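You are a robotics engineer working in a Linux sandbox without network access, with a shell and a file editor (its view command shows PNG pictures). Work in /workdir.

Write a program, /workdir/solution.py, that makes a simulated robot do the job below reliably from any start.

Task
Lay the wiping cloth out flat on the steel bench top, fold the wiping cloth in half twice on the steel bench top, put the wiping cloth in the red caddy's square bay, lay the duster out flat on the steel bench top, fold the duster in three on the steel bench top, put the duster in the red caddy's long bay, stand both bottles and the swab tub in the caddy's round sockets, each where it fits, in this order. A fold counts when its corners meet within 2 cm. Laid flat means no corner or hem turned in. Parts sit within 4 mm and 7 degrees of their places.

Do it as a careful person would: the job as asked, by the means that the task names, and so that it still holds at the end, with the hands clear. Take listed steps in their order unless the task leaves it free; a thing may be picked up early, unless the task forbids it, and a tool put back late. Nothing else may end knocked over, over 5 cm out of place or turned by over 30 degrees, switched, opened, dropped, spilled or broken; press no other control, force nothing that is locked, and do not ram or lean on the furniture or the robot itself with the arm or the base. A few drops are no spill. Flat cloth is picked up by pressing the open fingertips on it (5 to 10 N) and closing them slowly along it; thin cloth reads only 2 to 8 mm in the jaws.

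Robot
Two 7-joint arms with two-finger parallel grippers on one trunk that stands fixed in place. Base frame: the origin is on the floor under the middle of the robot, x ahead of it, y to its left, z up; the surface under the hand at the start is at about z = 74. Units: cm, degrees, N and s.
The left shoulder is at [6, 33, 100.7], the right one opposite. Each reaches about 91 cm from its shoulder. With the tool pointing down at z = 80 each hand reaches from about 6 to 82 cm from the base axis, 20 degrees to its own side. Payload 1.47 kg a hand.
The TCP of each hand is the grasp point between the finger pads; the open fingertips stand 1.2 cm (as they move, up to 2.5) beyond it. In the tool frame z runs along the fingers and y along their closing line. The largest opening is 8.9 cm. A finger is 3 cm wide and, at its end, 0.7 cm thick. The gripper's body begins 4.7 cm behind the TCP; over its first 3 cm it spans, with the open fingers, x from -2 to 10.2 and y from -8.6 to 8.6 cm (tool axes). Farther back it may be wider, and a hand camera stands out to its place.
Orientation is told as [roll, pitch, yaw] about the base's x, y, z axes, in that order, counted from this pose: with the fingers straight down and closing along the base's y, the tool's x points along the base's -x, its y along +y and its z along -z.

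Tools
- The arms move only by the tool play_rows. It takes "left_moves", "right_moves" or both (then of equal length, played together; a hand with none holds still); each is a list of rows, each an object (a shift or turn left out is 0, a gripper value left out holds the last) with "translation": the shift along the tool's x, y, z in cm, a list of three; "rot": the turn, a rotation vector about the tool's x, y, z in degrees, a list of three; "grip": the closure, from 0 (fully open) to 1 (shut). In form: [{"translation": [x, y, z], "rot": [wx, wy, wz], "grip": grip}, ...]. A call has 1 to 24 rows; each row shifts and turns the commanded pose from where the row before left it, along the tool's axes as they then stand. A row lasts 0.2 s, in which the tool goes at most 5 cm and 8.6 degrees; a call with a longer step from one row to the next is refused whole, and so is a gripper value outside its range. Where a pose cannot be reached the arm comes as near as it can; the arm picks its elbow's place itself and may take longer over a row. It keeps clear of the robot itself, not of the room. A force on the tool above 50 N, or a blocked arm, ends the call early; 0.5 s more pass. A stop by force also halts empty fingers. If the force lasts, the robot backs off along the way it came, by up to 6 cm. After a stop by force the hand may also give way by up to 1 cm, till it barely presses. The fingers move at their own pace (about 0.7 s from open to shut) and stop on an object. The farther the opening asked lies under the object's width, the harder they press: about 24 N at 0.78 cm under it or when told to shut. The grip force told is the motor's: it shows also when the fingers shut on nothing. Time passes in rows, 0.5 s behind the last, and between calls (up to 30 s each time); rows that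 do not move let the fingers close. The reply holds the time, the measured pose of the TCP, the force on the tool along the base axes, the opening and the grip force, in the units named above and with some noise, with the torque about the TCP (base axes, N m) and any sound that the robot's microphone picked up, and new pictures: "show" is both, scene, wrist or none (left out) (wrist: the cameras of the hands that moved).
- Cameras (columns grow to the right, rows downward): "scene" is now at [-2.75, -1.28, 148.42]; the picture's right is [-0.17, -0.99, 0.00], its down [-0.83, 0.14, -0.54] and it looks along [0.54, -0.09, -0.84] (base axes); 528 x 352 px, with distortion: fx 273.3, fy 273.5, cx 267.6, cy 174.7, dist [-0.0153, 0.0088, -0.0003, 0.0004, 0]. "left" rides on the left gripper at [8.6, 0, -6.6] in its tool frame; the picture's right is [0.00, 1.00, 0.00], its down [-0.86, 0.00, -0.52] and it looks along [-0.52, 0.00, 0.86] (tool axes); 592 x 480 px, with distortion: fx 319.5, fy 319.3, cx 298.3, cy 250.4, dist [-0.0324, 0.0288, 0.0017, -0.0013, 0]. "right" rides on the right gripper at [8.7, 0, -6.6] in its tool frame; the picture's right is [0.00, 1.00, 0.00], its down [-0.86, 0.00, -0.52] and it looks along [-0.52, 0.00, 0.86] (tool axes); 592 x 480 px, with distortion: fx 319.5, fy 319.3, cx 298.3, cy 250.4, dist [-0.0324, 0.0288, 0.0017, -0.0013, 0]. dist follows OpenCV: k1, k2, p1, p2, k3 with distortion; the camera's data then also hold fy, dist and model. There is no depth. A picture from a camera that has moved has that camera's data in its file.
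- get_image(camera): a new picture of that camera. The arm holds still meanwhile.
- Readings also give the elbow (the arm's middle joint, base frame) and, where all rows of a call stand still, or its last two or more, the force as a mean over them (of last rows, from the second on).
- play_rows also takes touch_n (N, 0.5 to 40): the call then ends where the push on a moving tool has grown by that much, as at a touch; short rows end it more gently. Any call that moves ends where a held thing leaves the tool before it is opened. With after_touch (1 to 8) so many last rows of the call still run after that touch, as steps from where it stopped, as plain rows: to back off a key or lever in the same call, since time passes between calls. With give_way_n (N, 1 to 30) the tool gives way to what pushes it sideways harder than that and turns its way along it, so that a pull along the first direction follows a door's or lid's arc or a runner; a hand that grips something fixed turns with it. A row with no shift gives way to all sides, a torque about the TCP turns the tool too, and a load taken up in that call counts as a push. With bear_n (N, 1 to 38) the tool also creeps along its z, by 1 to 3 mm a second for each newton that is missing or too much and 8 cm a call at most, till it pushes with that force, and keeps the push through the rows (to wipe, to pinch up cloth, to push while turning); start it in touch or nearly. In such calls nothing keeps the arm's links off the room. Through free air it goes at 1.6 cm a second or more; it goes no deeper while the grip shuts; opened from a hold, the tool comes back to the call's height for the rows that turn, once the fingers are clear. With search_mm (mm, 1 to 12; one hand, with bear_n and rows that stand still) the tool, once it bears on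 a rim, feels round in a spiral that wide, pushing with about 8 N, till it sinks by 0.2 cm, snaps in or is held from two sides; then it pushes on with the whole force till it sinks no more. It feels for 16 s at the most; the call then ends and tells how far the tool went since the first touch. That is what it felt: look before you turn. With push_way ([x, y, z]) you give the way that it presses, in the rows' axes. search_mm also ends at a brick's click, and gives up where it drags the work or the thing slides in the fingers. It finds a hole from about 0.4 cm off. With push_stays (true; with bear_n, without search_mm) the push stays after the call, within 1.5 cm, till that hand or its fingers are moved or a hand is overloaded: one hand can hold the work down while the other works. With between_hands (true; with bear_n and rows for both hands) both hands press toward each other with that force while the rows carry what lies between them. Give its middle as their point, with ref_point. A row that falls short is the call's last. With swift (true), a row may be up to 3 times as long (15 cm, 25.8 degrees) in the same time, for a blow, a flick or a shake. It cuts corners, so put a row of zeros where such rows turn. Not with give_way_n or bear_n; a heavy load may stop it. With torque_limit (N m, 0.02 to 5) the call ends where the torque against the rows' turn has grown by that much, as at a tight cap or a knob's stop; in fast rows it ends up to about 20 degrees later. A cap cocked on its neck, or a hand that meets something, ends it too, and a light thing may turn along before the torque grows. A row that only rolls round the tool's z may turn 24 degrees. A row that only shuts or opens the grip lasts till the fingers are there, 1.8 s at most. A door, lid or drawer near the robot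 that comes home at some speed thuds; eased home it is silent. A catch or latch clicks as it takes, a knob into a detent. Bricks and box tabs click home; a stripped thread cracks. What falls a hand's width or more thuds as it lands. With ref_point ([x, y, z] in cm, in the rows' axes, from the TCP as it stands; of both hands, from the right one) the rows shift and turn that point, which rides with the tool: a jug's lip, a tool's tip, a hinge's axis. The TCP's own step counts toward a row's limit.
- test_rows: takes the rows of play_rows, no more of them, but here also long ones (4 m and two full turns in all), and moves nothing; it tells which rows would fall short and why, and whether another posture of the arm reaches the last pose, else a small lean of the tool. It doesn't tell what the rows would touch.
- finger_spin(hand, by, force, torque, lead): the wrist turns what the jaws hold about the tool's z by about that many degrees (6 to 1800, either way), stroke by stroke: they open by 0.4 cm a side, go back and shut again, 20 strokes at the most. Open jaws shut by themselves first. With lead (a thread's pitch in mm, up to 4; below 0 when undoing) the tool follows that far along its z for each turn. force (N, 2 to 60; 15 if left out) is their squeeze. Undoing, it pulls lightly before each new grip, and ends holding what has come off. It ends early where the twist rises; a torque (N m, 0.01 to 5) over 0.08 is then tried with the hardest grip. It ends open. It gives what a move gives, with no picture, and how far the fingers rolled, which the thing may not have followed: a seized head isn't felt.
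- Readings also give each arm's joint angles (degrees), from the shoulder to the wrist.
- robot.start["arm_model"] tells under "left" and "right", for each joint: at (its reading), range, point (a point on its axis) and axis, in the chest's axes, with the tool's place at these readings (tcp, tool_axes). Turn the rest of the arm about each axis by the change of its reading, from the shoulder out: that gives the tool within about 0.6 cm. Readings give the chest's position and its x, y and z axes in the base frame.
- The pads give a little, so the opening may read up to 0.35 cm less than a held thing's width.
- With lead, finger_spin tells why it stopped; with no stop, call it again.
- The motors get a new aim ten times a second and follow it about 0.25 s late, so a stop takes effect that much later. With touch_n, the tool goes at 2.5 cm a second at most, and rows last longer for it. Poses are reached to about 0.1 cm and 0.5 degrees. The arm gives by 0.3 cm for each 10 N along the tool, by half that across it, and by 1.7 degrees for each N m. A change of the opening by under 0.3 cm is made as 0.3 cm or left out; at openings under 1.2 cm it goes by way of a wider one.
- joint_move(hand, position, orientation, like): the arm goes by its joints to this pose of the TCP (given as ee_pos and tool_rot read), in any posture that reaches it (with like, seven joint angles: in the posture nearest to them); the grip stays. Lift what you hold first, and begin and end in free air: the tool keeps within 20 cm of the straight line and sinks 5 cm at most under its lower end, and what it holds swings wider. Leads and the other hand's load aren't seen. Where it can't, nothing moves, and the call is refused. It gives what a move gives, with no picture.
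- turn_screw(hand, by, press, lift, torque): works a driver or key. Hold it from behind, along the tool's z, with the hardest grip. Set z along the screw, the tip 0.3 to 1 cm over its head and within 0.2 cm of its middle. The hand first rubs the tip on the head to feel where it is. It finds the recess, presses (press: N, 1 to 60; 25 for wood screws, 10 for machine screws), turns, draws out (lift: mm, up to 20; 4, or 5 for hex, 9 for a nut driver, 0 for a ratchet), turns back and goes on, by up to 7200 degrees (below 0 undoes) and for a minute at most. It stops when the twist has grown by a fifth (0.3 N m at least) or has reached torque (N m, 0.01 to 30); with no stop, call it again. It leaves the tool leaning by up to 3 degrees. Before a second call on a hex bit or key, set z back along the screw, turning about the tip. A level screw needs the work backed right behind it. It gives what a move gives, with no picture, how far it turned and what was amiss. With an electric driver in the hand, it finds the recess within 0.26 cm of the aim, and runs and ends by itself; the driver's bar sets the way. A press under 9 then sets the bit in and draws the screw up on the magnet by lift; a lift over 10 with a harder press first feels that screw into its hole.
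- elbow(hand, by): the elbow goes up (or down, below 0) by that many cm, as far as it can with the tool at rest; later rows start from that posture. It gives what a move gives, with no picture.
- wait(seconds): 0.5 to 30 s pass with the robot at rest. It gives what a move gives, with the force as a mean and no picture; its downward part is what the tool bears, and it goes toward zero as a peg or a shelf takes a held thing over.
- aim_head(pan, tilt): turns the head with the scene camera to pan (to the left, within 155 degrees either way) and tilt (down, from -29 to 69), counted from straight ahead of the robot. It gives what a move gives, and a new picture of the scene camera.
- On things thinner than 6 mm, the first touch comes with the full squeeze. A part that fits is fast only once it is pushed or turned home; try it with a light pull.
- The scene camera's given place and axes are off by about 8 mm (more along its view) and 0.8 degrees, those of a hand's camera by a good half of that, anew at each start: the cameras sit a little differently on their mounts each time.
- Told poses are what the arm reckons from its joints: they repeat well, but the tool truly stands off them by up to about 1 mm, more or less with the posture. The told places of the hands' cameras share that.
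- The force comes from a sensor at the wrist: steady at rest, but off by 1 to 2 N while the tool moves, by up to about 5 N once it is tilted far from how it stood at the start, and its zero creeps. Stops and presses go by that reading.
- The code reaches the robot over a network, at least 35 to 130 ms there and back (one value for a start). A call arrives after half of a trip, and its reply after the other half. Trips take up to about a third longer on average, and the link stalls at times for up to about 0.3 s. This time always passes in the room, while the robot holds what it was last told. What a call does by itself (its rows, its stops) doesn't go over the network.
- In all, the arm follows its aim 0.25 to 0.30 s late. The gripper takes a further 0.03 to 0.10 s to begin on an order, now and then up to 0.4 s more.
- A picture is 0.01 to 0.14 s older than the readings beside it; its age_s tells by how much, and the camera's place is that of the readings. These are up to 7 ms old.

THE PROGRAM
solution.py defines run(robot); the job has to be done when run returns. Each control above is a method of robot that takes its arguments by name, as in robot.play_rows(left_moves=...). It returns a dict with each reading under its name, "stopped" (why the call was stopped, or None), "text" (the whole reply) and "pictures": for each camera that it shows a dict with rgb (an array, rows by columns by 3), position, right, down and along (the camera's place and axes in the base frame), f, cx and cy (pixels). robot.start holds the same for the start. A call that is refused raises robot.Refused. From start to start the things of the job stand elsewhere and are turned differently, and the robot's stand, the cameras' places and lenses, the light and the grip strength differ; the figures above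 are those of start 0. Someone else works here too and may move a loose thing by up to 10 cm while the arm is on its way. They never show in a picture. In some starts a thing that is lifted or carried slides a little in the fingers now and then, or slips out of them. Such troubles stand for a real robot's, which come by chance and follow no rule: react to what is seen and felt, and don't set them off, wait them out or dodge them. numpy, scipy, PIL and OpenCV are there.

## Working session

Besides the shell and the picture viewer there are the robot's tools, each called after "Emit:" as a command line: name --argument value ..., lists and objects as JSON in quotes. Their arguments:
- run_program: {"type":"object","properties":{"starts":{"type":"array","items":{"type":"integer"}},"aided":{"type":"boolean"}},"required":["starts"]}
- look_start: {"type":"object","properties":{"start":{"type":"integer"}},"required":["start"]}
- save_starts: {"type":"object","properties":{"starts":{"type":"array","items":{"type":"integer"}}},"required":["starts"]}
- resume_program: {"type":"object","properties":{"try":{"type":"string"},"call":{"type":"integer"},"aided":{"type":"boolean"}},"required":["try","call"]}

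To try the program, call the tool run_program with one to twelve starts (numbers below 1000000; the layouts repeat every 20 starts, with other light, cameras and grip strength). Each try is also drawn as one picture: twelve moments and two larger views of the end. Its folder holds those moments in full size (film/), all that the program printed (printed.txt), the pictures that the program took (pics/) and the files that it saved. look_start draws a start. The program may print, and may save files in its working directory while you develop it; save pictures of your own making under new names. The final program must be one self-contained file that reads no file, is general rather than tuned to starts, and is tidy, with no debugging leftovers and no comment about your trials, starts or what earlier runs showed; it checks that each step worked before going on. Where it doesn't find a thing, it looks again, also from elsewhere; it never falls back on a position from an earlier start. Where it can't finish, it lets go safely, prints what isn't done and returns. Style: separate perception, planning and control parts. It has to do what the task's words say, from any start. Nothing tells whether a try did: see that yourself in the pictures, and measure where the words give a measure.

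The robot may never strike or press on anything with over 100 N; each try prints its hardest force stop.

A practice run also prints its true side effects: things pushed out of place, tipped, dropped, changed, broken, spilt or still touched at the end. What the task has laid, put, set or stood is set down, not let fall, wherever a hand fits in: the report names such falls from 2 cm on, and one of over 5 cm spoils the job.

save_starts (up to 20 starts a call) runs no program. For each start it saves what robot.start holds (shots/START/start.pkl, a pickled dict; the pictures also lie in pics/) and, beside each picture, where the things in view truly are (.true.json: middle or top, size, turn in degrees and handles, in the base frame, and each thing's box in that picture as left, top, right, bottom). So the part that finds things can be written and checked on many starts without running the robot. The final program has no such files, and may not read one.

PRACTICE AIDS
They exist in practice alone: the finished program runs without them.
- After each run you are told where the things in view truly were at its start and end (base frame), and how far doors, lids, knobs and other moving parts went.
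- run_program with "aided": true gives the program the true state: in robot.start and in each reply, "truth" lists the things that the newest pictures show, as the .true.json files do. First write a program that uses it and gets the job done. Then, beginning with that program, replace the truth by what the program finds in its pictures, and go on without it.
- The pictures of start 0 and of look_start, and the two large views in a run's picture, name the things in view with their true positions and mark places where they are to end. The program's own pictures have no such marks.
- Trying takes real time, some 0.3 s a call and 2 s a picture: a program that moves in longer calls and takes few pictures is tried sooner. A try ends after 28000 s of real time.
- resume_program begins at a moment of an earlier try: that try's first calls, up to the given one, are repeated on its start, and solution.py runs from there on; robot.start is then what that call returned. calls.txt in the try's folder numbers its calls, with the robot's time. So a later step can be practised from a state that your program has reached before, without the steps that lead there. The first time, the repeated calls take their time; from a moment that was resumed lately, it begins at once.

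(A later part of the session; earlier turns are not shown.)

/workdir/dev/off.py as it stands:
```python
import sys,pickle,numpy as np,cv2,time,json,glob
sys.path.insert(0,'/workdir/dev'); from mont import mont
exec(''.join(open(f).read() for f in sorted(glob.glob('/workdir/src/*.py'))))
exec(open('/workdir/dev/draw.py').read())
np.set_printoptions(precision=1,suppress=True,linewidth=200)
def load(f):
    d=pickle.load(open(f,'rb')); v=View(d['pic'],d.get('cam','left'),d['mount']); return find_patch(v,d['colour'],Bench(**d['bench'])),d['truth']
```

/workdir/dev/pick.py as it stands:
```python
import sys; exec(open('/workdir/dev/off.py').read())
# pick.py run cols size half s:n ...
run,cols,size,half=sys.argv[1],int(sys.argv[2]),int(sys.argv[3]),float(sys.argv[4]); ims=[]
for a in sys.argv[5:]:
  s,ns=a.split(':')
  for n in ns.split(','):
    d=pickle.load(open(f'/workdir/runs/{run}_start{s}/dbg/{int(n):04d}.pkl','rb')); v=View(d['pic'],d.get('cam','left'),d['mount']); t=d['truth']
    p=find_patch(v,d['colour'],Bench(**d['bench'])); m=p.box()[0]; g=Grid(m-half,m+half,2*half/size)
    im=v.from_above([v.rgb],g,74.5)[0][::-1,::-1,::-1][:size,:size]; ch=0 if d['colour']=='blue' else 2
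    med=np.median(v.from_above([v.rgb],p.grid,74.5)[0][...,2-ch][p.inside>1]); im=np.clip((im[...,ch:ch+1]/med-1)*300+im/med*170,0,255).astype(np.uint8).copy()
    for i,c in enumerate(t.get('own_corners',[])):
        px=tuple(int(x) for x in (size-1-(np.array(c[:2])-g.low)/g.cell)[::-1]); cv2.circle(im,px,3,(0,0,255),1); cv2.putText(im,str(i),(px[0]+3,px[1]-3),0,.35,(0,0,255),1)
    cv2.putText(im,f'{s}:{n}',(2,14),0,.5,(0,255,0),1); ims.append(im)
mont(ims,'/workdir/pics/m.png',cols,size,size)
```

Emit:
run_program --starts '[64,65,66,67,68,69,70,71,72,73,74,75]' --aided true

```text
start 64: the program ran to its end; ended at 935 s after 428 calls; force stops 0; side effects: wc duster is still touched; picture: runs/037_start64/film.png
truly, at the start (base frame, cm): wiping cloth middle [32.8, 21.4, 75.6], its own corners [[32.2, 30.1, 74.1], [29.7, 20.4, 74.1], [36.2, 10.8, 74.1], [44.6, 25.3, 74.1]], 34% lying open; steel bench top top [56.0, -5.0, 74.0], turned -90.0 degrees; red caddy's square bay top [34.4, -33.0, 74.4], turned -90.0 degrees; duster middle [58.5, 25.3, 76.0], its own corners [[56.0, 34.2, 74.4], [58.0, 25.7, 74.1], [63.1, 16.2, 74.1], [58.7, 27.8, 77.8]], 21% lying open; red caddy's long bay top [40.5, -49.1, 74.4], turned -90.0 degrees; degreaser bottle middle [65.6, -42.7, 79.8], turned 15.0 degrees; swab tub middle [69.0, -20.7, 77.8], turned 69.0 degrees; primer bottle middle [77.8, -24.5, 79.0], turned 47.0 degrees; caddy middle [40.5, -39.5, 75.5], turned -90.0 degrees
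truly, at the end (base frame, cm): wiping cloth middle [53.3, 44.7, 74.8], its own corners [[44.6, 50.2, 74.1], [45.0, 36.0, 74.1], [61.2, 27.6, 74.1], [70.4, 55.9, 74.1]], 76% lying open; steel bench top top [56.0, -5.0, 74.0], turned -90.0 degrees; red caddy's square bay top [34.4, -33.0, 74.4], turned -90.0 degrees; duster middle [42.0, 3.2, 74.5], its own corners [[29.8, 8.0, 78.4], [36.8, -10.1, 75.8], [59.3, -2.7, 75.6], [45.8, 17.0, 74.1]], 83% lying open; red caddy's long bay top [40.5, -49.1, 74.4], turned -90.0 degrees; swab tub middle [69.0, -20.7, 77.8], turned 69.0 degrees; primer bottle middle [77.8, -24.5, 79.0], turned 47.0 degrees; caddy middle [40.5, -39.5, 75.5], turned -90.0 degrees

start 65: the program ran to its end; ended at 1133 s after 542 calls; force stops 0; side effects: none; picture: runs/037_start65/film.png
truly, at the start (base frame, cm): wiping cloth middle [32.2, 36.7, 75.9], its own corners [[28.9, 45.6, 74.1], [26.5, 35.2, 74.1], [37.4, 26.6, 74.1], [45.3, 42.9, 74.1]], 34% lying open; steel bench top top [56.0, 10.0, 74.0], turned -90.0 degrees; red caddy's square bay top [34.4, -18.0, 74.4], turned -90.0 degrees; duster middle [58.1, 33.0, 76.0], its own corners [[59.1, 42.1, 74.4], [57.7, 34.2, 74.2], [53.5, 22.6, 74.1], [59.9, 36.1, 78.1]], 20% lying open; red caddy's long bay top [40.5, -34.1, 74.4], turned -90.0 degrees; degreaser bottle middle [63.7, 1.5, 79.8], turned -33.0 degrees; swab tub middle [64.1, -38.6, 77.8], turned 16.0 degrees; primer bottle middle [73.3, -14.2, 79.0], turned 170.0 degrees; caddy middle [40.5, -24.5, 75.5], turned -90.0 degrees
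truly, at the end (base frame, cm): wiping cloth middle [54.5, 58.2, 74.6], its own corners [[45.2, 64.9, 74.1], [39.1, 50.0, 77.0], [64.7, 40.9, 74.1], [71.6, 69.8, 74.1]], 85% lying open; steel bench top top [56.0, 10.0, 74.0], turned -90.0 degrees; red caddy's square bay top [34.4, -18.0, 74.4], turned -90.0 degrees; duster middle [44.3, 15.3, 74.2], its own corners [[52.8, 31.3, 74.1], [29.5, 23.2, 75.4], [35.6, 0.2, 75.5], [58.6, 7.8, 75.8]], 96% lying open; red caddy's long bay top [40.5, -34.1, 74.4], turned -90.0 degrees; degreaser bottle middle [64.4, -19.1, 79.8], turned -51.0 degrees; primer bottle middle [73.3, -14.2, 79.0], turned 170.0 degrees; caddy middle [40.5, -24.5, 75.5], turned -90.0 degrees

start 66: the program ran to its end; ended at 621 s after 282 calls; force stops 0; side effects: none; picture: runs/037_start66/film.png
truly, at the start (base frame, cm): wiping cloth middle [38.0, 18.5, 75.7], its own corners [[35.0, 26.6, 74.1], [35.2, 17.2, 74.1], [42.5, 8.4, 74.1], [50.5, 24.4, 74.1]], 34% lying open; steel bench top top [61.0, -5.0, 74.0], turned -90.0 degrees; red caddy's square bay top [39.4, -33.0, 74.4], turned -90.0 degrees; duster middle [61.1, 17.4, 75.9], its own corners [[65.5, 25.9, 74.5], [61.7, 17.6, 74.1], [58.6, 7.8, 74.1], [61.7, 20.0, 79.5]], 21% lying open; red caddy's long bay top [45.5, -49.1, 74.4], turned -90.0 degrees; degreaser bottle middle [72.3, -29.5, 79.8], turned 176.0 degrees; swab tub middle [69.2, -13.2, 77.8], turned 158.0 degrees; primer bottle middle [72.5, -40.7, 79.0], turned 174.0 degrees; caddy middle [45.5, -39.5, 75.5], turned -90.0 degrees
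truly, at the end (base frame, cm): wiping cloth middle [40.4, -32.8, 74.8], its own corners [[47.0, -25.5, 75.0], [47.3, -26.8, 75.0], [47.4, -26.3, 74.5], [46.3, -27.7, 75.5]], 26% lying open; steel bench top top [61.0, -5.0, 74.0], turned -90.0 degrees; red caddy's square bay top [39.4, -33.0, 74.4], turned -90.0 degrees; duster middle [62.2, 40.4, 75.2], its own corners [[65.7, 53.6, 74.2], [61.7, 44.3, 74.1], [59.6, 26.9, 74.1], [63.3, 40.6, 78.2]], 28% lying open; red caddy's long bay top [45.5, -49.1, 74.4], turned -90.0 degrees; degreaser bottle middle [72.3, -29.5, 79.8], turned 176.0 degrees; swab tub middle [69.5, -50.1, 77.8], turned 65.0 degrees; primer bottle middle [72.5, -40.7, 79.0], turned 174.0 degrees; caddy middle [45.5, -39.5, 75.5], turned -90.0 degrees

start 67: the program ran to its end; ended at 1015 s after 503 calls; force stops 0; side effects: wc wiper is still touched; wc duster is still touched; picture: runs/037_start67/film.png
truly, at the start (base frame, cm): wiping cloth middle [34.1, 28.5, 75.6], its own corners [[30.1, 36.5, 74.1], [30.6, 27.5, 74.1], [38.3, 17.5, 74.1], [44.2, 35.6, 74.1]], 37% lying open; steel bench top top [56.0, 0.0, 74.0], turned -90.0 degrees; red caddy's square bay top [34.4, -28.0, 74.4], turned -90.0 degrees; duster middle [61.0, 33.0, 75.9], its own corners [[59.3, 42.3, 74.4], [61.1, 33.0, 74.1], [60.6, 22.0, 74.1], [61.5, 35.7, 78.7]], 23% lying open; red caddy's long bay top [40.5, -44.1, 74.4], turned -90.0 degrees; degreaser bottle middle [66.4, -20.7, 79.8], turned 78.0 degrees; swab tub middle [63.3, -32.5, 77.8], turned -108.0 degrees; primer bottle middle [61.8, -48.9, 79.0], turned -147.0 degrees; caddy middle [40.5, -34.5, 75.5], turned -90.0 degrees
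truly, at the end (base frame, cm): wiping cloth middle [30.1, 20.1, 74.7], its own corners [[30.8, 20.8, 74.1], [21.2, 13.5, 74.2], [46.7, 18.4, 74.1], [27.4, 14.0, 75.2]], 32% lying open; red caddy's square bay top [34.4, -28.0, 74.4], turned -90.0 degrees; duster middle [39.7, 12.8, 74.6], its own corners [[32.0, -0.3, 75.6], [53.5, 4.9, 74.7], [48.0, 28.8, 74.1], [28.1, 20.4, 76.8]], 90% lying open; red caddy's long bay top [40.5, -44.1, 74.4], turned -90.0 degrees; degreaser bottle middle [66.4, -20.7, 79.8], turned 78.0 degrees; caddy middle [40.5, -34.5, 75.5], turned -90.0 degrees

start 68: the program ran to its end; ended at 1087 s after 530 calls; force stops 0; side effects: wc duster is still touched; picture: runs/037_start68/film.png
truly, at the start (base frame, cm): wiping cloth middle [31.7, 26.9, 75.9], its own corners [[30.5, 35.7, 74.1], [30.3, 26.2, 74.1], [34.8, 16.7, 74.1], [42.2, 31.1, 74.1]], 31% lying open; steel bench top top [56.0, 0.0, 74.0], turned -90.0 degrees; red caddy's square bay top [34.4, -28.0, 74.4], turned -90.0 degrees; duster middle [54.0, 24.2, 75.9], its own corners [[55.7, 33.5, 74.4], [53.5, 24.9, 74.2], [55.0, 13.9, 74.1], [54.6, 27.2, 78.1]], 22% lying open; red caddy's long bay top [40.5, -44.1, 74.4], turned -90.0 degrees; degreaser bottle middle [66.0, -45.6, 79.8], turned 165.0 degrees; swab tub middle [72.6, -22.2, 77.8], turned -99.0 degrees; primer bottle middle [81.6, -29.8, 79.0], turned -12.0 degrees; caddy middle [40.5, -34.5, 75.5], turned -90.0 degrees
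truly, at the end (base frame, cm): wiping cloth middle [55.5, 48.0, 74.7], its own corners [[42.3, 57.9, 74.1], [39.4, 40.4, 74.1], [62.1, 32.2, 74.1], [71.8, 60.0, 74.1]], 72% lying open; steel bench top top [56.0, 0.0, 74.0], turned -90.0 degrees; red caddy's square bay top [33.0, -26.9, 74.4], turned -90.0 degrees; duster middle [42.5, 5.1, 74.3], its own corners [[53.0, -5.8, 74.6], [49.6, 17.9, 75.0], [30.3, 13.4, 74.5], [37.3, -8.1, 74.5]], 76% lying open; red caddy's long bay top [39.1, -43.0, 74.4], turned -90.0 degrees; swab tub middle [72.6, -22.2, 77.8], turned -99.0 degrees; primer bottle middle [81.6, -29.8, 79.0], turned -12.0 degrees; caddy middle [39.1, -33.5, 75.5], turned -90.0 degrees

start 69: the program ran to its end; ended at 516 s after 262 calls; force stops 0; side effects: none; picture: runs/037_start69/film.png
truly, at the start (base frame, cm): wiping cloth middle [31.4, 39.3, 75.6], its own corners [[28.6, 47.0, 74.1], [26.2, 37.9, 74.1], [35.9, 27.2, 74.1], [42.2, 45.9, 74.1]], 36% lying open; steel bench top top [56.0, 10.0, 74.0], turned -90.0 degrees; red caddy's square bay top [34.4, -18.0, 74.4], turned -90.0 degrees; duster middle [57.5, 37.6, 75.7], its own corners [[63.0, 46.3, 74.4], [57.5, 37.3, 74.1], [54.8, 28.0, 74.1], [56.7, 38.4, 78.2]], 26% lying open; red caddy's long bay top [40.5, -34.1, 74.4], turned -90.0 degrees; degreaser bottle middle [56.0, 2.0, 79.8], turned -165.0 degrees; swab tub middle [69.8, -24.3, 77.8], turned -44.0 degrees; primer bottle middle [60.9, -35.8, 79.0], turned -36.0 degrees
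truly, at the end (base frame, cm): wiping cloth middle [35.3, -17.7, 74.8], its own corners [[41.4, -10.3, 74.5], [42.2, -11.2, 75.3], [42.6, -10.8, 75.7], [42.0, -10.7, 75.7]], 25% lying open; steel bench top top [56.0, 10.0, 74.0], turned -90.0 degrees; red caddy's square bay top [34.4, -18.0, 74.4], turned -90.0 degrees; duster middle [57.8, 59.0, 74.9], its own corners [[60.8, 72.5, 74.1], [56.6, 61.5, 74.1], [56.8, 44.5, 74.1], [53.4, 57.4, 76.7]], 41% lying open; red caddy's long bay top [40.5, -34.1, 74.4], turned -90.0 degrees; degreaser bottle middle [66.5, -12.4, 79.8], turned 178.0 degrees; swab tub middle [69.8, -24.3, 77.8], turned -44.0 degrees; primer bottle middle [64.5, -36.6, 79.0], turned -37.0 degrees; caddy middle [40.5, -24.5, 75.5], turned -90.0 degrees

start 70: the program ran to its end; ended at 80 s after 49 calls; force stops 0; side effects: none; picture: runs/037_start70/film.png
truly, at the start (base frame, cm): wiping cloth middle [38.2, 34.0, 75.7], its own corners [[35.6, 41.6, 74.1], [36.0, 32.5, 74.1], [43.3, 24.0, 74.1], [48.6, 41.2, 74.1]], 31% lying open; steel bench top top [61.0, 5.0, 74.0], turned -90.0 degrees; red caddy's square bay top [39.4, -23.0, 74.4], turned -90.0 degrees; duster middle [64.8, 31.3, 75.8], its own corners [[62.9, 40.7, 74.5], [63.4, 32.0, 74.1], [67.8, 22.0, 74.1], [65.6, 35.3, 77.6]], 20% lying open; red caddy's long bay top [45.5, -39.1, 74.4], turned -90.0 degrees; degreaser bottle middle [56.2, 0.4, 79.8], turned 112.0 degrees; swab tub middle [71.8, -33.4, 77.8], turned 39.0 degrees; primer bottle middle [80.7, -31.4, 79.0], turned 163.0 degrees; caddy middle [45.5, -29.5, 75.5], turned -90.0 degrees
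truly, at the end (base frame, cm): wiping cloth middle [52.9, 45.4, 75.0], its own corners [[39.0, 54.5, 75.1], [46.8, 40.1, 74.1], [62.9, 30.4, 74.1], [67.0, 59.3, 74.1]], 71% lying open; steel bench top top [61.0, 5.0, 74.0], turned -90.0 degrees; red caddy's square bay top [39.4, -23.0, 74.4], turned -90.0 degrees; duster middle [65.9, 32.1, 75.6], its own corners [[69.5, 41.8, 74.1], [64.2, 33.3, 74.1], [67.3, 22.1, 74.1], [67.0, 35.3, 76.7]], 21% lying open; red caddy's long bay top [45.5, -39.1, 74.4], turned -90.0 degrees; degreaser bottle middle [69.5, -17.7, 79.8], turned 92.0 degrees; swab tub middle [71.8, -33.4, 77.8], turned 39.0 degrees; primer bottle middle [80.7, -31.4, 79.0], turned 163.0 degrees; caddy middle [45.5, -29.5, 75.5], turned -90.0 degrees

start 71: the program ran to its end; ended at 84 s after 49 calls; force stops 0; side effects: none; picture: runs/037_start71/film.png
truly, at the start (base frame, cm): wiping cloth middle [48.5, 33.8, 75.7], its own corners [[45.4, 42.0, 74.1], [44.1, 32.8, 74.1], [54.2, 22.1, 74.1], [56.5, 39.9, 74.1]], 35% lying open; steel bench top top [71.0, 5.0, 74.0], turned -90.0 degrees; red caddy's square bay top [49.4, -22.9, 74.4], turned -90.0 degrees; duster middle [71.7, 37.2, 75.9], its own corners [[73.0, 46.9, 74.4], [71.3, 38.1, 74.1], [70.6, 25.1, 74.5], [71.1, 42.0, 77.3]], 23% lying open; red caddy's long bay top [55.5, -39.0, 74.4], turned -90.0 degrees; degreaser bottle middle [68.2, -0.8, 79.8], turned -162.0 degrees; swab tub middle [76.8, -26.6, 77.8], turned -95.0 degrees; primer bottle middle [84.9, -23.4, 79.0], turned 175.0 degrees; caddy middle [55.5, -29.5, 75.5], turned -90.0 degrees
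truly, at the end (base frame, cm): wiping cloth middle [59.2, 46.6, 74.9], its own corners [[49.9, 51.1, 74.1], [46.5, 38.9, 74.1], [68.5, 30.3, 74.1], [75.2, 59.0, 74.1]], 70% lying open; steel bench top top [71.0, 5.0, 74.0], turned -90.0 degrees; red caddy's square bay top [49.4, -22.9, 74.4], turned -90.0 degrees; duster middle [73.6, 40.2, 75.9], its own corners [[78.4, 48.3, 74.2], [72.4, 39.9, 74.2], [70.9, 28.2, 74.5], [75.4, 44.6, 77.2]], 22% lying open; red caddy's long bay top [55.5, -39.0, 74.4], turned -90.0 degrees; degreaser bottle middle [79.6, -37.7, 79.8], turned 167.0 degrees; swab tub middle [76.8, -26.6, 77.8], turned -95.0 degrees; primer bottle middle [84.9, -23.4, 79.0], turned 175.0 degrees; caddy middle [55.5, -29.5, 75.5], turned -90.0 degrees

start 72: the program ran to its end; ended at 614 s after 292 calls; force stops 0; side effects: none; picture: runs/037_start72/film.png
truly, at the start (base frame, cm): wiping cloth middle [38.3, 19.9, 75.5], its own corners [[37.3, 28.1, 74.1], [32.3, 20.2, 74.1], [40.8, 7.7, 74.1], [49.7, 23.9, 74.1]], 35% lying open; steel bench top top [61.0, -5.0, 74.0], turned -90.0 degrees; red caddy's square bay top [39.4, -33.0, 74.4], turned -90.0 degrees; duster middle [60.5, 26.9, 76.0], its own corners [[62.7, 35.9, 74.5], [60.0, 27.8, 74.1], [59.6, 16.8, 74.1], [61.6, 30.2, 78.1]], 20% lying open; red caddy's long bay top [45.5, -49.1, 74.4], turned -90.0 degrees; degreaser bottle middle [71.6, -14.4, 79.8], turned 91.0 degrees; swab tub middle [73.6, -37.9, 77.8], turned 63.0 degrees; primer bottle middle [69.9, -25.4, 79.0], turned -21.0 degrees; caddy middle [45.5, -39.5, 75.5], turned -90.0 degrees
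truly, at the end (base frame, cm): wiping cloth middle [40.0, -32.5, 74.8], its own corners [[47.2, -25.7, 75.5], [47.3, -26.8, 74.7], [47.4, -25.5, 74.8], [45.8, -25.1, 74.5]], 27% lying open; steel bench top top [61.0, -5.0, 74.0], turned -90.0 degrees; red caddy's square bay top [39.4, -33.0, 74.4], turned -90.0 degrees; duster middle [60.8, 46.3, 75.3], its own corners [[63.3, 56.2, 74.1], [60.3, 47.2, 74.1], [60.1, 36.2, 74.1], [61.9, 50.1, 75.8]], 21% lying open; red caddy's long bay top [45.5, -49.1, 74.4], turned -90.0 degrees; degreaser bottle middle [71.6, -48.1, 79.8], turned 62.0 degrees; swab tub middle [73.6, -37.9, 77.8], turned 63.0 degrees; primer bottle middle [69.9, -25.4, 79.0], turned -21.0 degrees; caddy middle [45.5, -39.5, 75.5], turned -90.0 degrees

start 73: the program ran to its end; ended at 1139 s after 538 calls; force stops 0; side effects: none; picture: runs/037_start73/film.png
truly, at the start (base frame, cm): wiping cloth middle [30.4, 34.8, 75.6], its own corners [[29.2, 43.5, 74.1], [25.8, 34.1, 74.1], [35.4, 24.5, 74.1], [43.5, 39.3, 74.1]], 37% lying open; steel bench top top [56.0, 10.0, 74.0], turned -90.0 degrees; red caddy's square bay top [34.4, -18.0, 74.4], turned -90.0 degrees; duster middle [56.4, 44.2, 75.8], its own corners [[61.9, 51.9, 74.5], [56.2, 44.8, 74.1], [51.5, 35.0, 74.1], [59.7, 47.0, 78.4]], 22% lying open; red caddy's long bay top [40.5, -34.1, 74.4], turned -90.0 degrees; degreaser bottle middle [71.7, -32.5, 79.8], turned 153.0 degrees; swab tub middle [71.8, -6.0, 77.8], turned -151.0 degrees; primer bottle middle [68.5, -23.3, 79.0], turned -180.0 degrees
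truly, at the end (base frame, cm): wiping cloth middle [52.7, 51.1, 74.4], its own corners [[50.1, 71.6, 74.1], [33.8, 47.4, 74.1], [57.4, 34.5, 76.1], [71.3, 51.5, 74.1]], 84% lying open; steel bench top top [56.0, 10.0, 74.0], turned -90.0 degrees; red caddy's square bay top [34.4, -18.0, 74.4], turned -90.0 degrees; duster middle [51.4, 20.0, 74.3], its own corners [[68.5, 15.3, 75.4], [47.4, 6.2, 74.3], [37.3, 27.1, 74.1], [54.9, 36.5, 74.7]], 88% lying open; red caddy's long bay top [40.5, -34.1, 74.4], turned -90.0 degrees; degreaser bottle middle [71.7, -32.5, 79.8], turned 153.0 degrees; swab tub middle [71.8, -6.0, 77.8], turned -151.0 degrees; primer bottle middle [68.5, -23.3, 79.0], turned -180.0 degrees; caddy middle [40.5, -24.5, 75.5], turned -90.0 degrees

start 74: the program ran to its end; ended at 653 s after 318 calls; force stops 0; side effects: none; picture: runs/037_start74/film.png
truly, at the start (base frame, cm): wiping cloth middle [32.6, 29.0, 75.6], its own corners [[32.1, 38.0, 74.1], [29.4, 28.9, 74.1], [36.0, 18.1, 74.2], [43.8, 33.3, 74.1]], 36% lying open; steel bench top top [56.0, 0.0, 74.0], turned -90.0 degrees; red caddy's square bay top [34.4, -28.0, 74.4], turned -90.0 degrees; duster middle [59.5, 29.9, 75.7], its own corners [[59.7, 39.9, 74.3], [58.7, 31.6, 74.2], [57.3, 18.5, 74.1], [59.7, 33.1, 77.6]], 22% lying open; red caddy's long bay top [40.5, -44.1, 74.4], turned -90.0 degrees; degreaser bottle middle [65.3, -48.3, 79.8], turned -27.0 degrees; swab tub middle [65.7, -19.2, 77.8], turned -65.0 degrees; primer bottle middle [75.1, -36.6, 79.0], turned -72.0 degrees; caddy middle [40.5, -34.5, 75.5], turned -90.0 degrees
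truly, at the end (base frame, cm): wiping cloth middle [52.7, 50.4, 74.5], its own corners [[41.9, 56.0, 74.1], [36.7, 38.8, 74.2], [63.6, 34.0, 74.1], [69.1, 63.3, 74.1]], 86% lying open; steel bench top top [56.0, 0.0, 74.0], turned -90.0 degrees; red caddy's square bay top [34.4, -28.0, 74.4], turned -90.0 degrees; duster middle [40.7, -43.7, 74.9], its own corners [[54.0, -40.2, 76.5], [29.1, -39.7, 77.4], [27.3, -48.1, 75.0], [53.9, -47.0, 74.5]], 34% lying open; red caddy's long bay top [40.5, -44.1, 74.4], turned -90.0 degrees; degreaser bottle middle [65.3, -48.3, 79.8], turned -27.0 degrees; swab tub middle [65.7, -19.2, 77.8], turned -65.0 degrees; primer bottle middle [75.1, -36.6, 79.0], turned -72.0 degrees; caddy middle [40.5, -34.5, 75.5], turned -90.0 degrees

start 75: the program ran to its end; ended at 791 s after 391 calls; force stops 0; side effects: wc wiper is still touched; picture: runs/037_start75/film.png
truly, at the start (base frame, cm): wiping cloth middle [42.0, 41.4, 75.5], its own corners [[41.5, 50.1, 74.1], [38.3, 40.8, 74.1], [39.2, 26.9, 74.1], [54.4, 43.9, 74.1]], 36% lying open; steel bench top top [66.0, 15.0, 74.0], turned -90.0 degrees; red caddy's square bay top [44.4, -13.0, 74.4], turned -90.0 degrees; duster middle [68.7, 40.3, 75.8], its own corners [[71.9, 49.1, 74.3], [68.8, 40.9, 74.1], [66.5, 29.9, 74.1], [70.5, 43.8, 77.5]], 22% lying open; red caddy's long bay top [50.5, -29.1, 74.4], turned -90.0 degrees; degreaser bottle middle [73.2, -32.6, 79.8], turned -39.0 degrees; swab tub middle [79.9, -0.6, 77.8], turned 35.0 degrees; primer bottle middle [72.6, -17.6, 79.0], turned 81.0 degrees
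truly, at the end (base frame, cm): wiping cloth middle [56.7, 20.2, 75.0], its own corners [[68.2, 12.8, 74.1], [43.4, 24.1, 74.1], [60.8, 23.0, 74.5], [66.8, 22.4, 75.1]], 39% lying open; steel bench top top [66.0, 15.0, 74.0], turned -90.0 degrees; red caddy's square bay top [44.4, -13.0, 74.4], turned -90.0 degrees; red caddy's long bay top [50.5, -29.1, 74.4], turned -90.0 degrees; degreaser bottle middle [74.6, -32.5, 79.8], turned -39.0 degrees; swab tub middle [79.9, -0.6, 77.8], turned 35.0 degrees; primer bottle middle [72.6, -17.6, 79.0], turned 81.0 degrees; caddy middle [50.5, -19.5, 75.5], turned -90.0 degrees
```

```bash
cd /workdir && python3 dev/brief.py 037 64,65,66,69,70,71,72,74 | cut -c1-3200; grep -h HANG runs/037_*/log.txt | cut -c1-170
```

```text
== 64 b26:.34 push b36:.73 push b46:.75 y49:.18 push y59:.34 SPR <.25,.25> y79:.49 SPR <.25,.25> y99:.83(s22 d1.4) {TURN late} SPR <.0,.03> y116:.83(s23 d1.3) SPR <.28,.25> {HANG [[-2.4 14.9 -18.5] [-0.6 11.8 -2.2] [-0.7 -12.4 -1.8] [-2.2 -10.4 -19.9]]} y138:.84(s22 d2.5) {TURN tested} SPR <.17,.2> y160:.87(s24 d1.5) SPR <.2,.25> y181:.86(s23 d2.2) {TURN late} SPR <.25,.25> y202:.84(s22 d1.9) y204:.84(s22 d1.9) iron y217:.84(s22 d2.0) iron y225:.84(s22 d1.8) iron {! stopped in row 3 (right hand): the held thing left the tool; the commanded pose is now the measured one} y238:.83(s22 d1.8) FLIP <.28,.28> y260:.68 SPR <.17,.25> y280:.43 shake_loose <.28> put_down y297:.32 SPR <.36,.17> y320:.39 SPR <.25,.2> y337:.43 SPR <.31,.17> y357:.91(s25 d2.0) iron y370:.94(s26 d0.6) y373:.94(s26 d0.4) 
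   FLAT yellow 0.95, [0.5, 0.7, 0.2, 0.8], [0.5, 0.6, 0.9, 1. ] t=805 <.25,.25> y391:.35 
   JUDGE 2.22 len 26.0 24.0 across [8.8 10.1] along [-0.2 -2.1] {RAISE Setback the corners of the duster don't meet} y393:.35 SPR <.2,.2> y413:.42 SPR <.2,.36> {WATCHDOG} END t=935 r=1512
== 65 transfer deg felt1.23 b40:.34 push b50:.76(s21 d3.4) push b60:.85(s24 d2.2) y63:.24 push y73:.37 SPR <.19,.27> y93:.55 SPR <.19,.24> y115:.95(s26 d1.6) {TURN tested} SPR <.24,.19> {HANG [[2.2 14.8 -23.4] [-0.2 -9.6 -24.4] [-0.2 -12. 0.2] [-0. 12.4 -0.3]]} y138:.96(s26 d1.8) SPR <.24,.19> {HANG [[6. 15.9 -21. ] [-0.5 -7.3 -23.9] [-0.3 -11. 0.1] [-0.1 11.2 0.1]]} y156:.96(s26 d1.8) {TURN late} SPR <.11,.19> y178:.97(s27 d1.9) SPR <.24,.19> y195:.97(s26 d2.6) {TURN tested} SPR <.19,.19> y216:.97(s26 d2.6) y218:.97(s26 d2.6) iron y231:.96(s26 d2.6) iron y239:.95(s26 d2.5) FLIP <.27,.19> y260:.97(s26 d2.8) iron y268:.97(s26 d1.9) iron y281:.97(s26 d1.2) iron y289:.97(s26 d1.1) iron y302:.97(s26 d1.1) iron y310:.97(s26 d1.1) y313:.96(s26 d1.4) FLIP <.19,.24> y335:.96(s26 d1.9) iron y348:.96(s26 d1.1) iron y361:.96(s26 d1.1) FLIP <.24,.19> y383:.80(s19 d0.4) iron {! stopped in row 3 (left hand): the held thing left the tool; the commanded pose is now the measured one} y396:.86(s23 d1.4) iron y409:.86(s23 d0.8) iron y422:.87(s23 d0.7) FLIP <.27,.27> y444:.71 SPR <.24,.19> y467:.84(s23 d1.2) iron y478:.83(s22 d1.2) iron {! stopped in row 3 (left hand): the held thing left the tool; the commanded pose is now the measured one} y491:.84(s22 d0.4) iron y502:.83(s22 d0.5) FLIP <.19,.24> y524:.82 SPR <.27,.19> {WATCHDOG} END t=1133 r=1503
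== 66 transfer swa felt1.15 y39:.20 push y49:.26 b52:.33 SPR <.23,.2> b72:.95(s29 d0.7) {TURN late} SPR <.2,.08> {HANG [[0.1 13.7 0.8] [-0.1 -14.3 -0.4] [-1.7 -12.5 -28.8] [1. 14.6 -27.6]]} {! stopped in row 13 (right hand): the held thing left the tool; the commanded pose is now the measured one} put_down {RAISE Setback the wiping cloth had to be put down: stopped in row 13 (right hand): the held thing left the too} b96:.33 SPR <.16,.2> b115:.66 SPR <.23,.2> b135:.98(s29 d1.1) SPR <.23,.2> {HANG [[-3. 15.4 -25.2] [0.2 12.6 0.1] [-0.5 -13.2 1.5] [-4.4 -12.4 -25.3]]} b157:.98(s29 d1.4) {TURN tested} SPR {! stopped in row 11 (left hand): the held thing left the tool; the commanded pose is now the measured one} <.0,.12> b174:.98(s29 d1.3) SPR <.23,.33> b193:.98(s29 d1.8) b195:.98(s29 d1.8) iron b205:.98(s29 d1.2) iron b217:.98(s29 d0.4) b220:.98(s29 d0.7) 
   FLAT blue 0.99, [0.9, 0.4, 0.6, 1.1], [0.1, 0.1, 0.8, 1.3] t=473 <.23,.23> b238:.52 
   JUDGE 0.61 pairs [29.2 28.1 2.6 0.4 29.5 27.8] <.4> b261:.25 
   JUDGE 0.37 pairs [1.2 2.6 2.3 0.5 1.4 2.3] lay_in_bay <.52,.44> b282:.25 
   JUDGE 0.49 pairs [1.3 2. 2.4 0.7 1. 1.4] {IN BAY [-1.1 -1.4]} END t=621 r=1047
== 69 transfer deg felt1.11 transfer pri felt1.08 y52:.24 push y62:.39 b65:.36 SPR <.25,.25> b85:.96(s29 d1.6) {TURN tested} SPR <.0,.21> b102:.96(s29 d1.6) SPR <.21,.25> {HANG [[0.8 13.2 1.1] [-0.7 -12.5 0.7] [0.1 -16.2 -25.2] [1.6 10.8 -27.4]]} b122:.98(s29 d1.2) {TURN late} SPR <.21,.21> b144:.99(s30 d1.0) SPR <.21,.25> b161:.97(s29 d1.0) {TURN tested} SPR <.21,.21> b182:.98(s29 d1.0) b184:.98(s29 d1.1) iron b196:.98(s29 d0.4) b199:.99(s29 d0.4) 
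   FLAT blue 1.0, [0.6, 0.5, 0.2, 0.5], [1.1, 0.8, 0.1, 0.1] t=384 <.25,.25> b217:.52 
   JUDGE 0.60 pairs [1.8 0.8 29. 29.8 29.7 29.1] <.36> b241:.26 
   JUDGE 1.03 pairs [1.8 0.5 1.9 0.9 2.2 0.8] lay_in_bay <.32,.44> b262:.25 
   JUDGE 0.47 pairs [1.4 0.6 1.4 0.7 1.8 0.7] {IN BAY [-1.2 -1.6]} END t=516 r=897
== 70 transfer deg felt1.13 b39:.32 push b49:.70 push {RAISE Trouble the wiping cloth is out of reach} END t=80 r=83
== 71 transfer deg felt1.27 b39:.35 push b49:.65 push {RAISE Trouble the wiping cloth is out of reach} END t=84 r=85
== 72 transfer deg felt1.18 y39:.20 push y49:.20 b52:.35 SPR <.25,.25> b73:.98(s29 d1.0) {TURN late} SPR <.17,.0> b90:.97(s29 d0.9) SPR <.25,.17> {HANG [[-1.7 17.3 -25.7] [-0.7 -11.5 -28.2] [0.5 -12.4 -0.1] [-0.1 13. -0. ]]} b111:.98(s29 d1.2) {TURN tested} SPR <.2,.17> b133:.98(s29 d1.2) SPR <.2,.2> b151:.99(s30 d1.2) {TURN late} SPR <.2,.2> b172:.97(s29 d1.1) b174:.97(s29 d1.0) iron b184:.97(s29 d0.7) iron b196:.98(s29 d0.5) FLIP <.17,.2> b215:.99(s29 d1.6) iron b227:.99(s29 d0.4) b230:.99(s29 d0.6) 
   FLAT blue 1.0, [0.2, 0.9, 0.5, 0.3], [0.1, 0.9, 0.5, 0.9] t=483 <.25,.25> b248:.52 
   JUDGE 0.67 pairs [2.6 1.6 29.5 28.3 30. 27.8] <.36> b272:.26 
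   JUDGE 0.75 pairs [2. 1.3 2.1 1.3 1.1 2.1] lay_in_bay <.64,1.01> b292:.26 
   JUDGE 1.18 pairs [1.4 1.7 1.8 1.3 0.8 2.3] {IN BAY [-1.2 -1.5]} END t=614 r=1007
== 74 b26:.36 push b36:.67 push b47:.81 y50:.24 push y60:.35 SPR <.23,.16> y81:.55 SPR <.23,.23> y100:.86(s23 d1.4) {TURN late} SPR <.08,.27> {HANG [[-1.8 10.8 -23.6] [1.3 12.2 -3.8] [-0.2 -12.8 -2.1] [-0.5 -13.4 -20.1]]} y123:.84(s22 d1.4) SPR <.35,.23> {HANG [[-4.5 14.8 -19.2] [-1.3 12.8 0.5] [-0.6 -12.1 -2.4] [-0.9 -10.1 -20.5]]} y145:.84(s22 d1.4) {TURN tested} SPR <.2,.16> y167:.94(s25 d1.8) SPR <.2,.27> y185:.88(s24 d1.2) {TURN late} SPR <.23,.23> y206:.87(s23 d1.1) y208:.86(s23 d1.1) iron y221:.86(s23 d0.5) iron y234:.86(s23 d0.5) FLIP <.2,.27> y257:.95(s26 d1.1) iron y270:.96(s26 d1.1) iron y278:.96(s26 d0.5) y281:.96(s26 d0.3) 
   FLAT yellow 0.98, [0.3, 0.7, 0.2, 0.5], [1. , 1.2, 1.1, 0.6] t=571 <.23,.23> y298:.33 
   JUDGE 1.07 len 24.7 25.8 across [9.3 8.9] along [0.8 2. ] lay_in_bay <.31> y318:.34 
   JUDGE 0.97 len 24.9 26.6 across [6.8 8.4] along [0.2 1.9] {IN BAY [-1.6 -0.8]} END t=653 r=951
[128] t=250 r=391 HANG [[ -2.4  14.9 -18.5] [ -0.6  11.8  -2.2] [ -0.7 -12.4  -1.8] [ -2.2 -10.4 -19.9]]
[127] t=242 r=351 HANG [[  2.2  14.8 -23.4] [ -0.2  -9.6 -24.4] [ -0.2 -12.    0.2] [ -0.   12.4  -0.3]]
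[148] t=284 r=414 HANG [[  6.   15.9 -21. ] [ -0.5  -7.3 -23.9] [ -0.3 -11.    0.1] [ -0.1  11.2   0.1]]
[84] t=162 r=230 HANG [[  0.1  13.7   0.8] [ -0.1 -14.3  -0.4] [ -1.7 -12.5 -28.8] [  1.   14.6 -27.6]]
[147] t=311 r=481 HANG [[ -3.   15.4 -25.2] [  0.2  12.6   0.1] [ -0.5 -13.2   1.5] [ -4.4 -12.4 -25.3]]
[158] t=298 r=433 HANG [[ -1.   12.7  -0.4] [ -0.7  10.4 -23.2] [  1.7 -13.3 -23.8] [  0.  -12.9  -0.1]]
[179] t=341 r=505 HANG [[ -0.3  11.1   0.6] [  2.2  12.2 -20.9] [  3.2 -12.2 -22.3] [ -0.2 -11.1   0.2]]
[141] t=270 r=421 HANG [[ -1.3  11.9 -24.7] [  0.   11.4  -2.2] [  0.  -12.7   0.7] [ -1.8 -11.5 -23.3]]
[164] t=316 r=494 HANG [[ -4.1  16.4 -19. ] [  0.4  10.5   0.4] [ -0.6 -11.4   0.9] [ -0.8  -7.7 -22.1]]
[114] t=200 r=262 HANG [[  0.8  13.2   1.1] [ -0.7 -12.5   0.7] [  0.1 -16.2 -25.2] [  1.6  10.8 -27.4]]
[101] t=193 r=263 HANG [[ -1.7  17.3 -25.7] [ -0.7 -11.5 -28.2] [  0.5 -12.4  -0.1] [ -0.1  13.   -0. ]]
[202] t=413 r=693 HANG [[ -0.1 -12.4 -25.7] [  0.1  10.2 -22.8] [  0.   12.8   0.8] [  0.3 -11.6  -0.9]]
[112] t=214 r=326 HANG [[ -1.8  10.8 -23.6] [  1.3  12.2  -3.8] [ -0.2 -12.8  -2.1] [ -0.5 -13.4 -20.1]]
[135] t=260 r=397 HANG [[ -4.5  14.8 -19.2] [ -1.3  12.8   0.5] [ -0.6 -12.1  -2.4] [ -0.9 -10.1 -20.5]]
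[114] t=218 r=326 HANG [[ -3.1  14.2   0.9] [ -2.5 -13.7  -2.5] [ -3.8 -14.9 -21.8] [ -2.4  13.2 -23.6]]
```

```bash
cd /workdir && python3 dev/pick.py 037 4 390 19 64:99,138,160,202 74:100,123,167,185 65:115,156,195,239 && cp pics/m.png pics/m1.png; ls runs/037_start64/dbg runs/037_start65/dbg | grep -E '^[gh]' | tr '\n' ' '
```

```text
g107.png g146.png h127.png g123.png g164.png h126.png h147.png 
```

View /workdir/pics/m1.png

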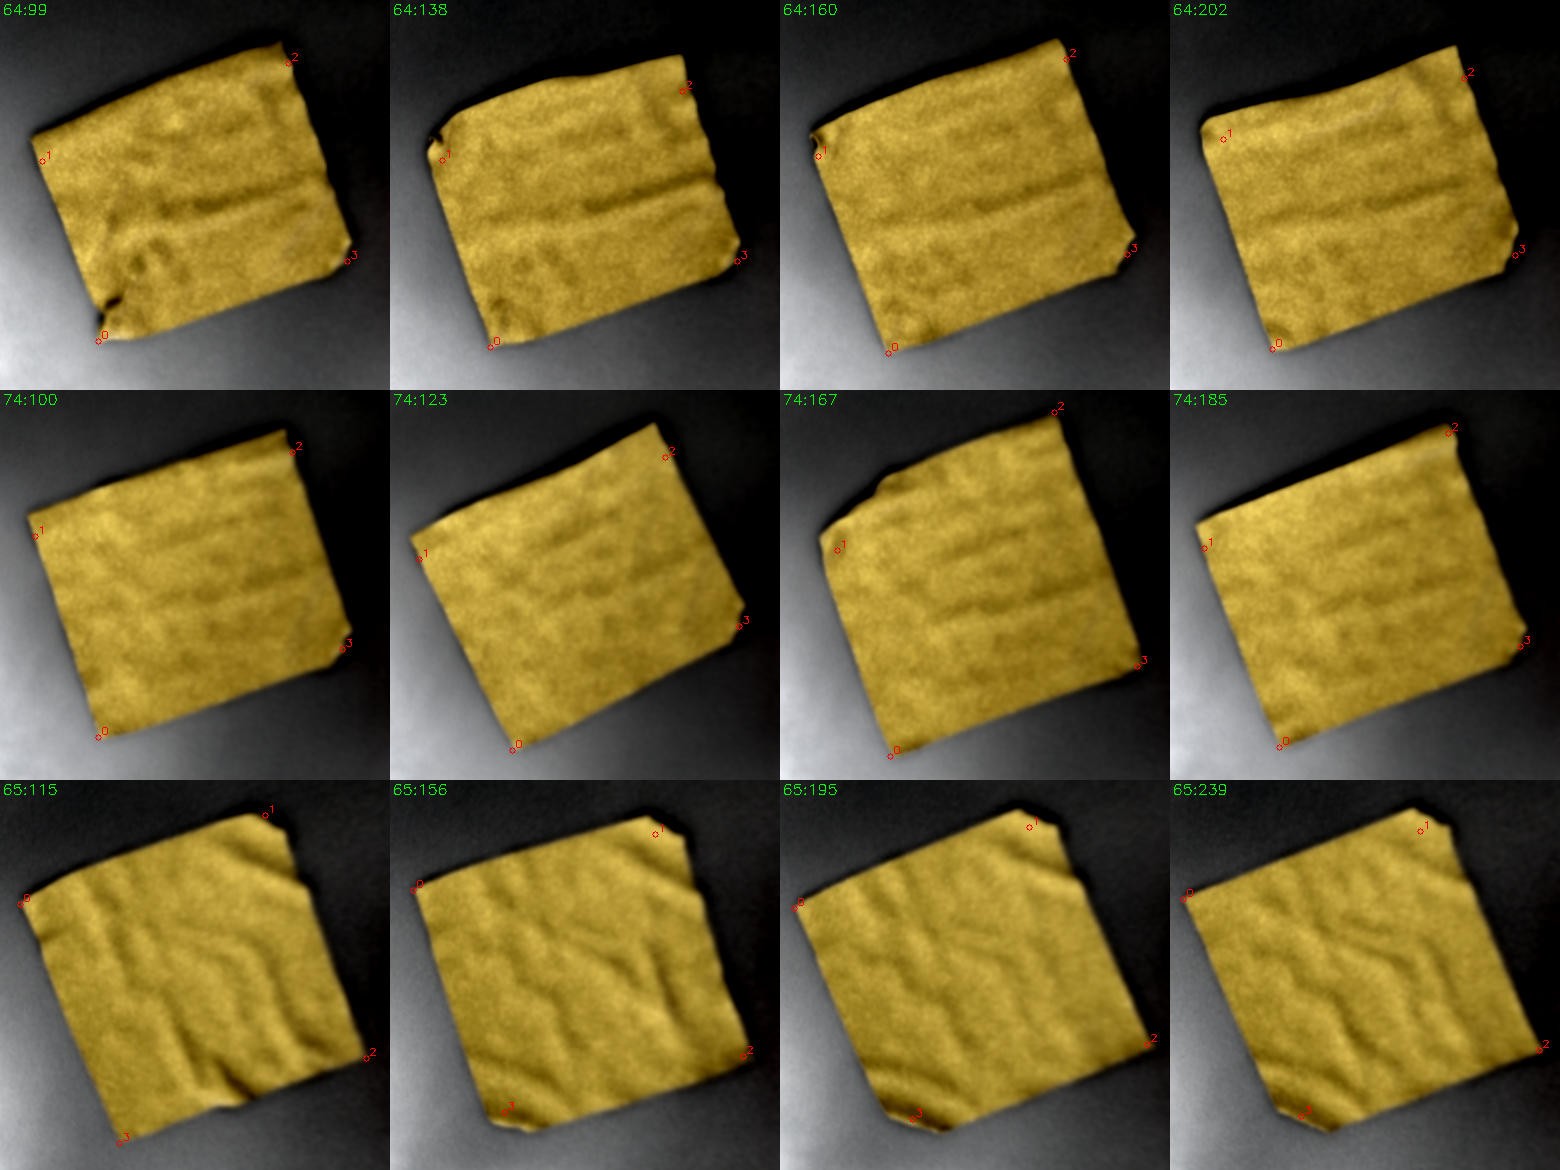

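```bash
cd /workdir && python3 dev/brief.py 037 67,68,73,75 | sed 's/{HANG[^}]*}//g; s/{! stopped in row[^}]*}/!/g' | cut -c1-2600; python3 dev/pick.py 037 4 390 20 64:238,260 65:260,313,335,361,383,409,422,444 74:234,257 && cp pics/m.png pics/m1.png
```

```text
== 67 transfer pri felt1.09 b39:.37 push b49:.67 push b59:.70 push b69:.73 y72:.23 push y82:.27 push y92:.38 SPR <.2,.23> y112:.71 SPR <.23,.0> y125:.68 SPR <.29,.23> y146:.95(s26 d2.0) {TURN tested} SPR <.2,.23>  y169:.95(s26 d1.2) SPR <.2,.23>  y188:.96(s26 d1.0) {TURN late} SPR <.23,.2> y210:.95(s26 d2.0) y212:.95(s26 d2.0) iron y225:.95(s26 d1.9) iron y238:.95(s26 d1.8) FLIP <.2,.23> y259:.97(s26 d1.9) iron y272:.98(s26 d1.0) iron y280:.98(s26 d0.5) y283:.96(s26 d0.6) 
   FLAT yellow 0.99, [0.3, 0.6, 0.5, 0.5], [0.4, 1.7, 1. , 1.2] t=553 <.23,1.04> y299:.89(s24 d0.5) <.23,.99> y315:.36 
   JUDGE 1.23 len 24.9 26.0 across [8.5 9.8] along [-1.9 -0.8] lay_in_bay <.2> y335:.39 
   JUDGE 10.00 len 24.8 18.2 across [5.4 2.2] along [-3.6 -10.6] {RAISE Setback the corners of the duster don't meet} y337:.39 fetch felt0.29 <.29> put_down y355:.35 SPR <.17,.23> y373:.71 SPR <.23,.2> y395:.93(s26 d1.5) iron y406:.93(s26 d1.1) iron y419:.94(s26 d1.2) iron y427:.95(s26 d1.4) iron y435:.95(s26 d1.5) FLIP <.2,.23> y457:.77(s19 d1.6) iron ! y470:.91(s23 d1.6) iron y483:.92(s26 d2.2) iron y496:.91(s25 d1.8) FLIP <.29,.17> {WATCHDOG} END t=1015 r=1502
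== 68 {searched pri Sighting(foot=array([81.5, -29.9]), way=None) {'name': 'primer bottle', 'centre': [81.6, -29.8, 7} b37:.31 push b47:.65 push b57:.71 y60:.21 push y70:.35 SPR <.2,.25> y88:.58 SPR <.31,3.05> y108:.47 SPR <.28,.25> y129:.89(s22 d2.6) {TURN late} SPR <.2,.2>  y152:.94(s26 d2.1) SPR <.28,.2>  y175:.93(s26 d2.9) {TURN tested} SPR <.2,.2> y197:.93(s25 d2.3) SPR <.2,.25> y217:.94(s26 d2.2) y219:.94(s26 d2.3) iron y232:.95(s26 d1.9) iron y243:.95(s26 d1.8) FLIP <.28,.2> y264:.91(s24 d2.9) iron y275:.92(s25 d2.3) iron y288:.93(s25 d2.1) iron y301:.96(s26 d1.4) iron y309:.96(s26 d1.4) FLIP <.2,.2> y330:.83(s23 d1.7) iron ! y343:.96(s26 d2.0) iron y356:.96(s26 d2.1) FLIP <.2,.31> y378:.71 SPR <.25,.2> y398:.73 SPR <.28,.28> y421:.86(s23 d2.0) iron y434:.87(s23 d2.0) iron y447:.87(s23 d0.7) iron y460:.88(s23 d0.8) FLIP <.17,.25> y481:.95(s25 d2.1) iron y494:.96(s26 d1.5) iron y507:.97(s26 d0.9) iron y518:.97(s26 d1.2) FLIP <.2,.25> {WATCHDOG} END t=1087 r=1509
== 73 b26:.38 push b36:.90(s26 d2.2) push b47:.90(s27 d2.1) y55:.19 push y65:.19 push y75:.20 SPR <.24,.32> y95:.68 SPR <.6,.0> y112:.71 SPR <.32,.2> y135:.65 SPR <.28,.28> y151:.48 SPR <.24,.28> y172:.77(s19 d1.6) SPR <.24,.2> y191:.92(s26 d2.8) {TURN tested} SPR <.2,.2>  y212:.94(s26 d2.0) y214:.94(s26 d2.0) iron y227:.94(s25 d1.6) iron y235:.94(s26 d1.7) FLIP <.28,.16> y255:.96(s26 d2.0) iron y263:.96(s26 d1.8) iron y276:.94(s26 d1.4) iron y289:.95(s26 d1.2) FLIP <.2,.2> y311:.74 SPR <.28,.2> y332:.85(s23 d2.1) iron y345:.85(s23 d1.8) iron y358:.84(s23 d1.8) iron y371:.84(s23 d1.7) FLIP <.16,.24> y393:.79(s22 d1.1) iron ! y406:.85(s22 d1.1) iron ! y417:.94(s26 d2.2) iron y425:.94(s26 d2.1) FLIP <.2,.2> y447:.83(s21 d1.4) iron ! y460:.85(s20 d2.4) iron ! y468:.86(s21 d2.1) iron ! y479:.87(s22 d2.1) FLIP <.28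,.0> y495:.87(s22 d2.8) iron ! y503:.87(s22 d2.2) iron ! y516:.87(s22 d2.5) iron y529:.86(s22 d2.6) iron {WATCHDOG} END t=1138 r=1500
== 75 transfer deg felt1.27 y38:.20 push y48:.21 b51:.35 SPR <.24,.16> b71:.97(s29 d1.5) {TURN tested} SPR <.2,.0> b88:.97(s29 d1.2) SPR <.2,.2> {! right hand out of reach, approached as far as the arm can: row 15 (row 15: the arm is stretched; short by 2.} put_down {RAISE Setback the wiping cloth had to be put down: a hand fell short} b103:.40 SPR <.2,.2>  b124:.79(s24 d0.6) SPR <.16,.2> {! right hand out of reach, approached as far as the arm can: row 14 (row 14: the arm is stretched; short by 0.} put_down {RAISE Setback the wiping cloth had to be put down: a hand fell short} b139:.42 SPR <.2,.2> {! right hand out of reach, approached as far as the arm can: row 14 (row 14: the arm is stretched; short by 0.} put_down {RAISE Setback the wiping cloth had to be put down: a hand fell short} b156:.58 SPR <.24,.24> {! right hand out of reach, approached as far as the arm can: row 14 (row 14: the arm is stretched; short by 0.} put_down {RAISE Setback the wiping cloth had to be put down: a hand fell short} b172:.25 SPR <.0,.0> b186:.24 SPR <.28,.36> {! right hand out of reach, approached as far as the arm can: row 14 (row 14: the arm is stretched; short by 0.} put_down {RAISE Setback the wiping cloth had to be put down: a hand fell short} b204:.30 SPR <.2,.32> b224:.74 SPR <.2,.24> {! right hand out of reach, approached as far as the arm can: row 14 (row 14: the arm is stretched; short by 0.} put_down {RAISE Setback the wiping cloth had to be put down: a hand fell short} b245:.44 SPR <.24,.2> {! right hand out of reach, approached as far as the arm can: row 15 (row 15: the arm is stretched; short by 2.} put_down {RAISE Setback the wiping cloth had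 to be put down: a hand fell short} b261:.45 SPR <.24,.28> {! right hand out of reach, approached as far as the arm can: row 14 (row 14: the arm is stretched; short by 0.} put_down {RAISE Setback the wiping cloth had to be put down: a hand fell short} b279:.35 SPR <.32,.0> b291:.35 SPR <.4,.36> {! right hand out of reach, approached as far as the arm can: row 20 (row 20: the arm is stretched; short by 0.} put_down {RAISE Setback the wiping cloth had to be put down: a hand fell short} b309:.32 SPR <.32,.36> {! right hand out of reach, approached as far as the arm can: row 14 (row 14: the arm is stretched; short by 0.} put_down {RAISE Setback the wiping cloth had to be put down: a hand fell short} b326:.22 SPR <.28,.2> b348:.65 SPR <.24,.16> {! right hand out of reach, approached as far as the arm can: row 14 (row 14: the arm is stretched; short by 0.} put_down {RAISE Setback the wiping cloth had to be put down: a hand f
```

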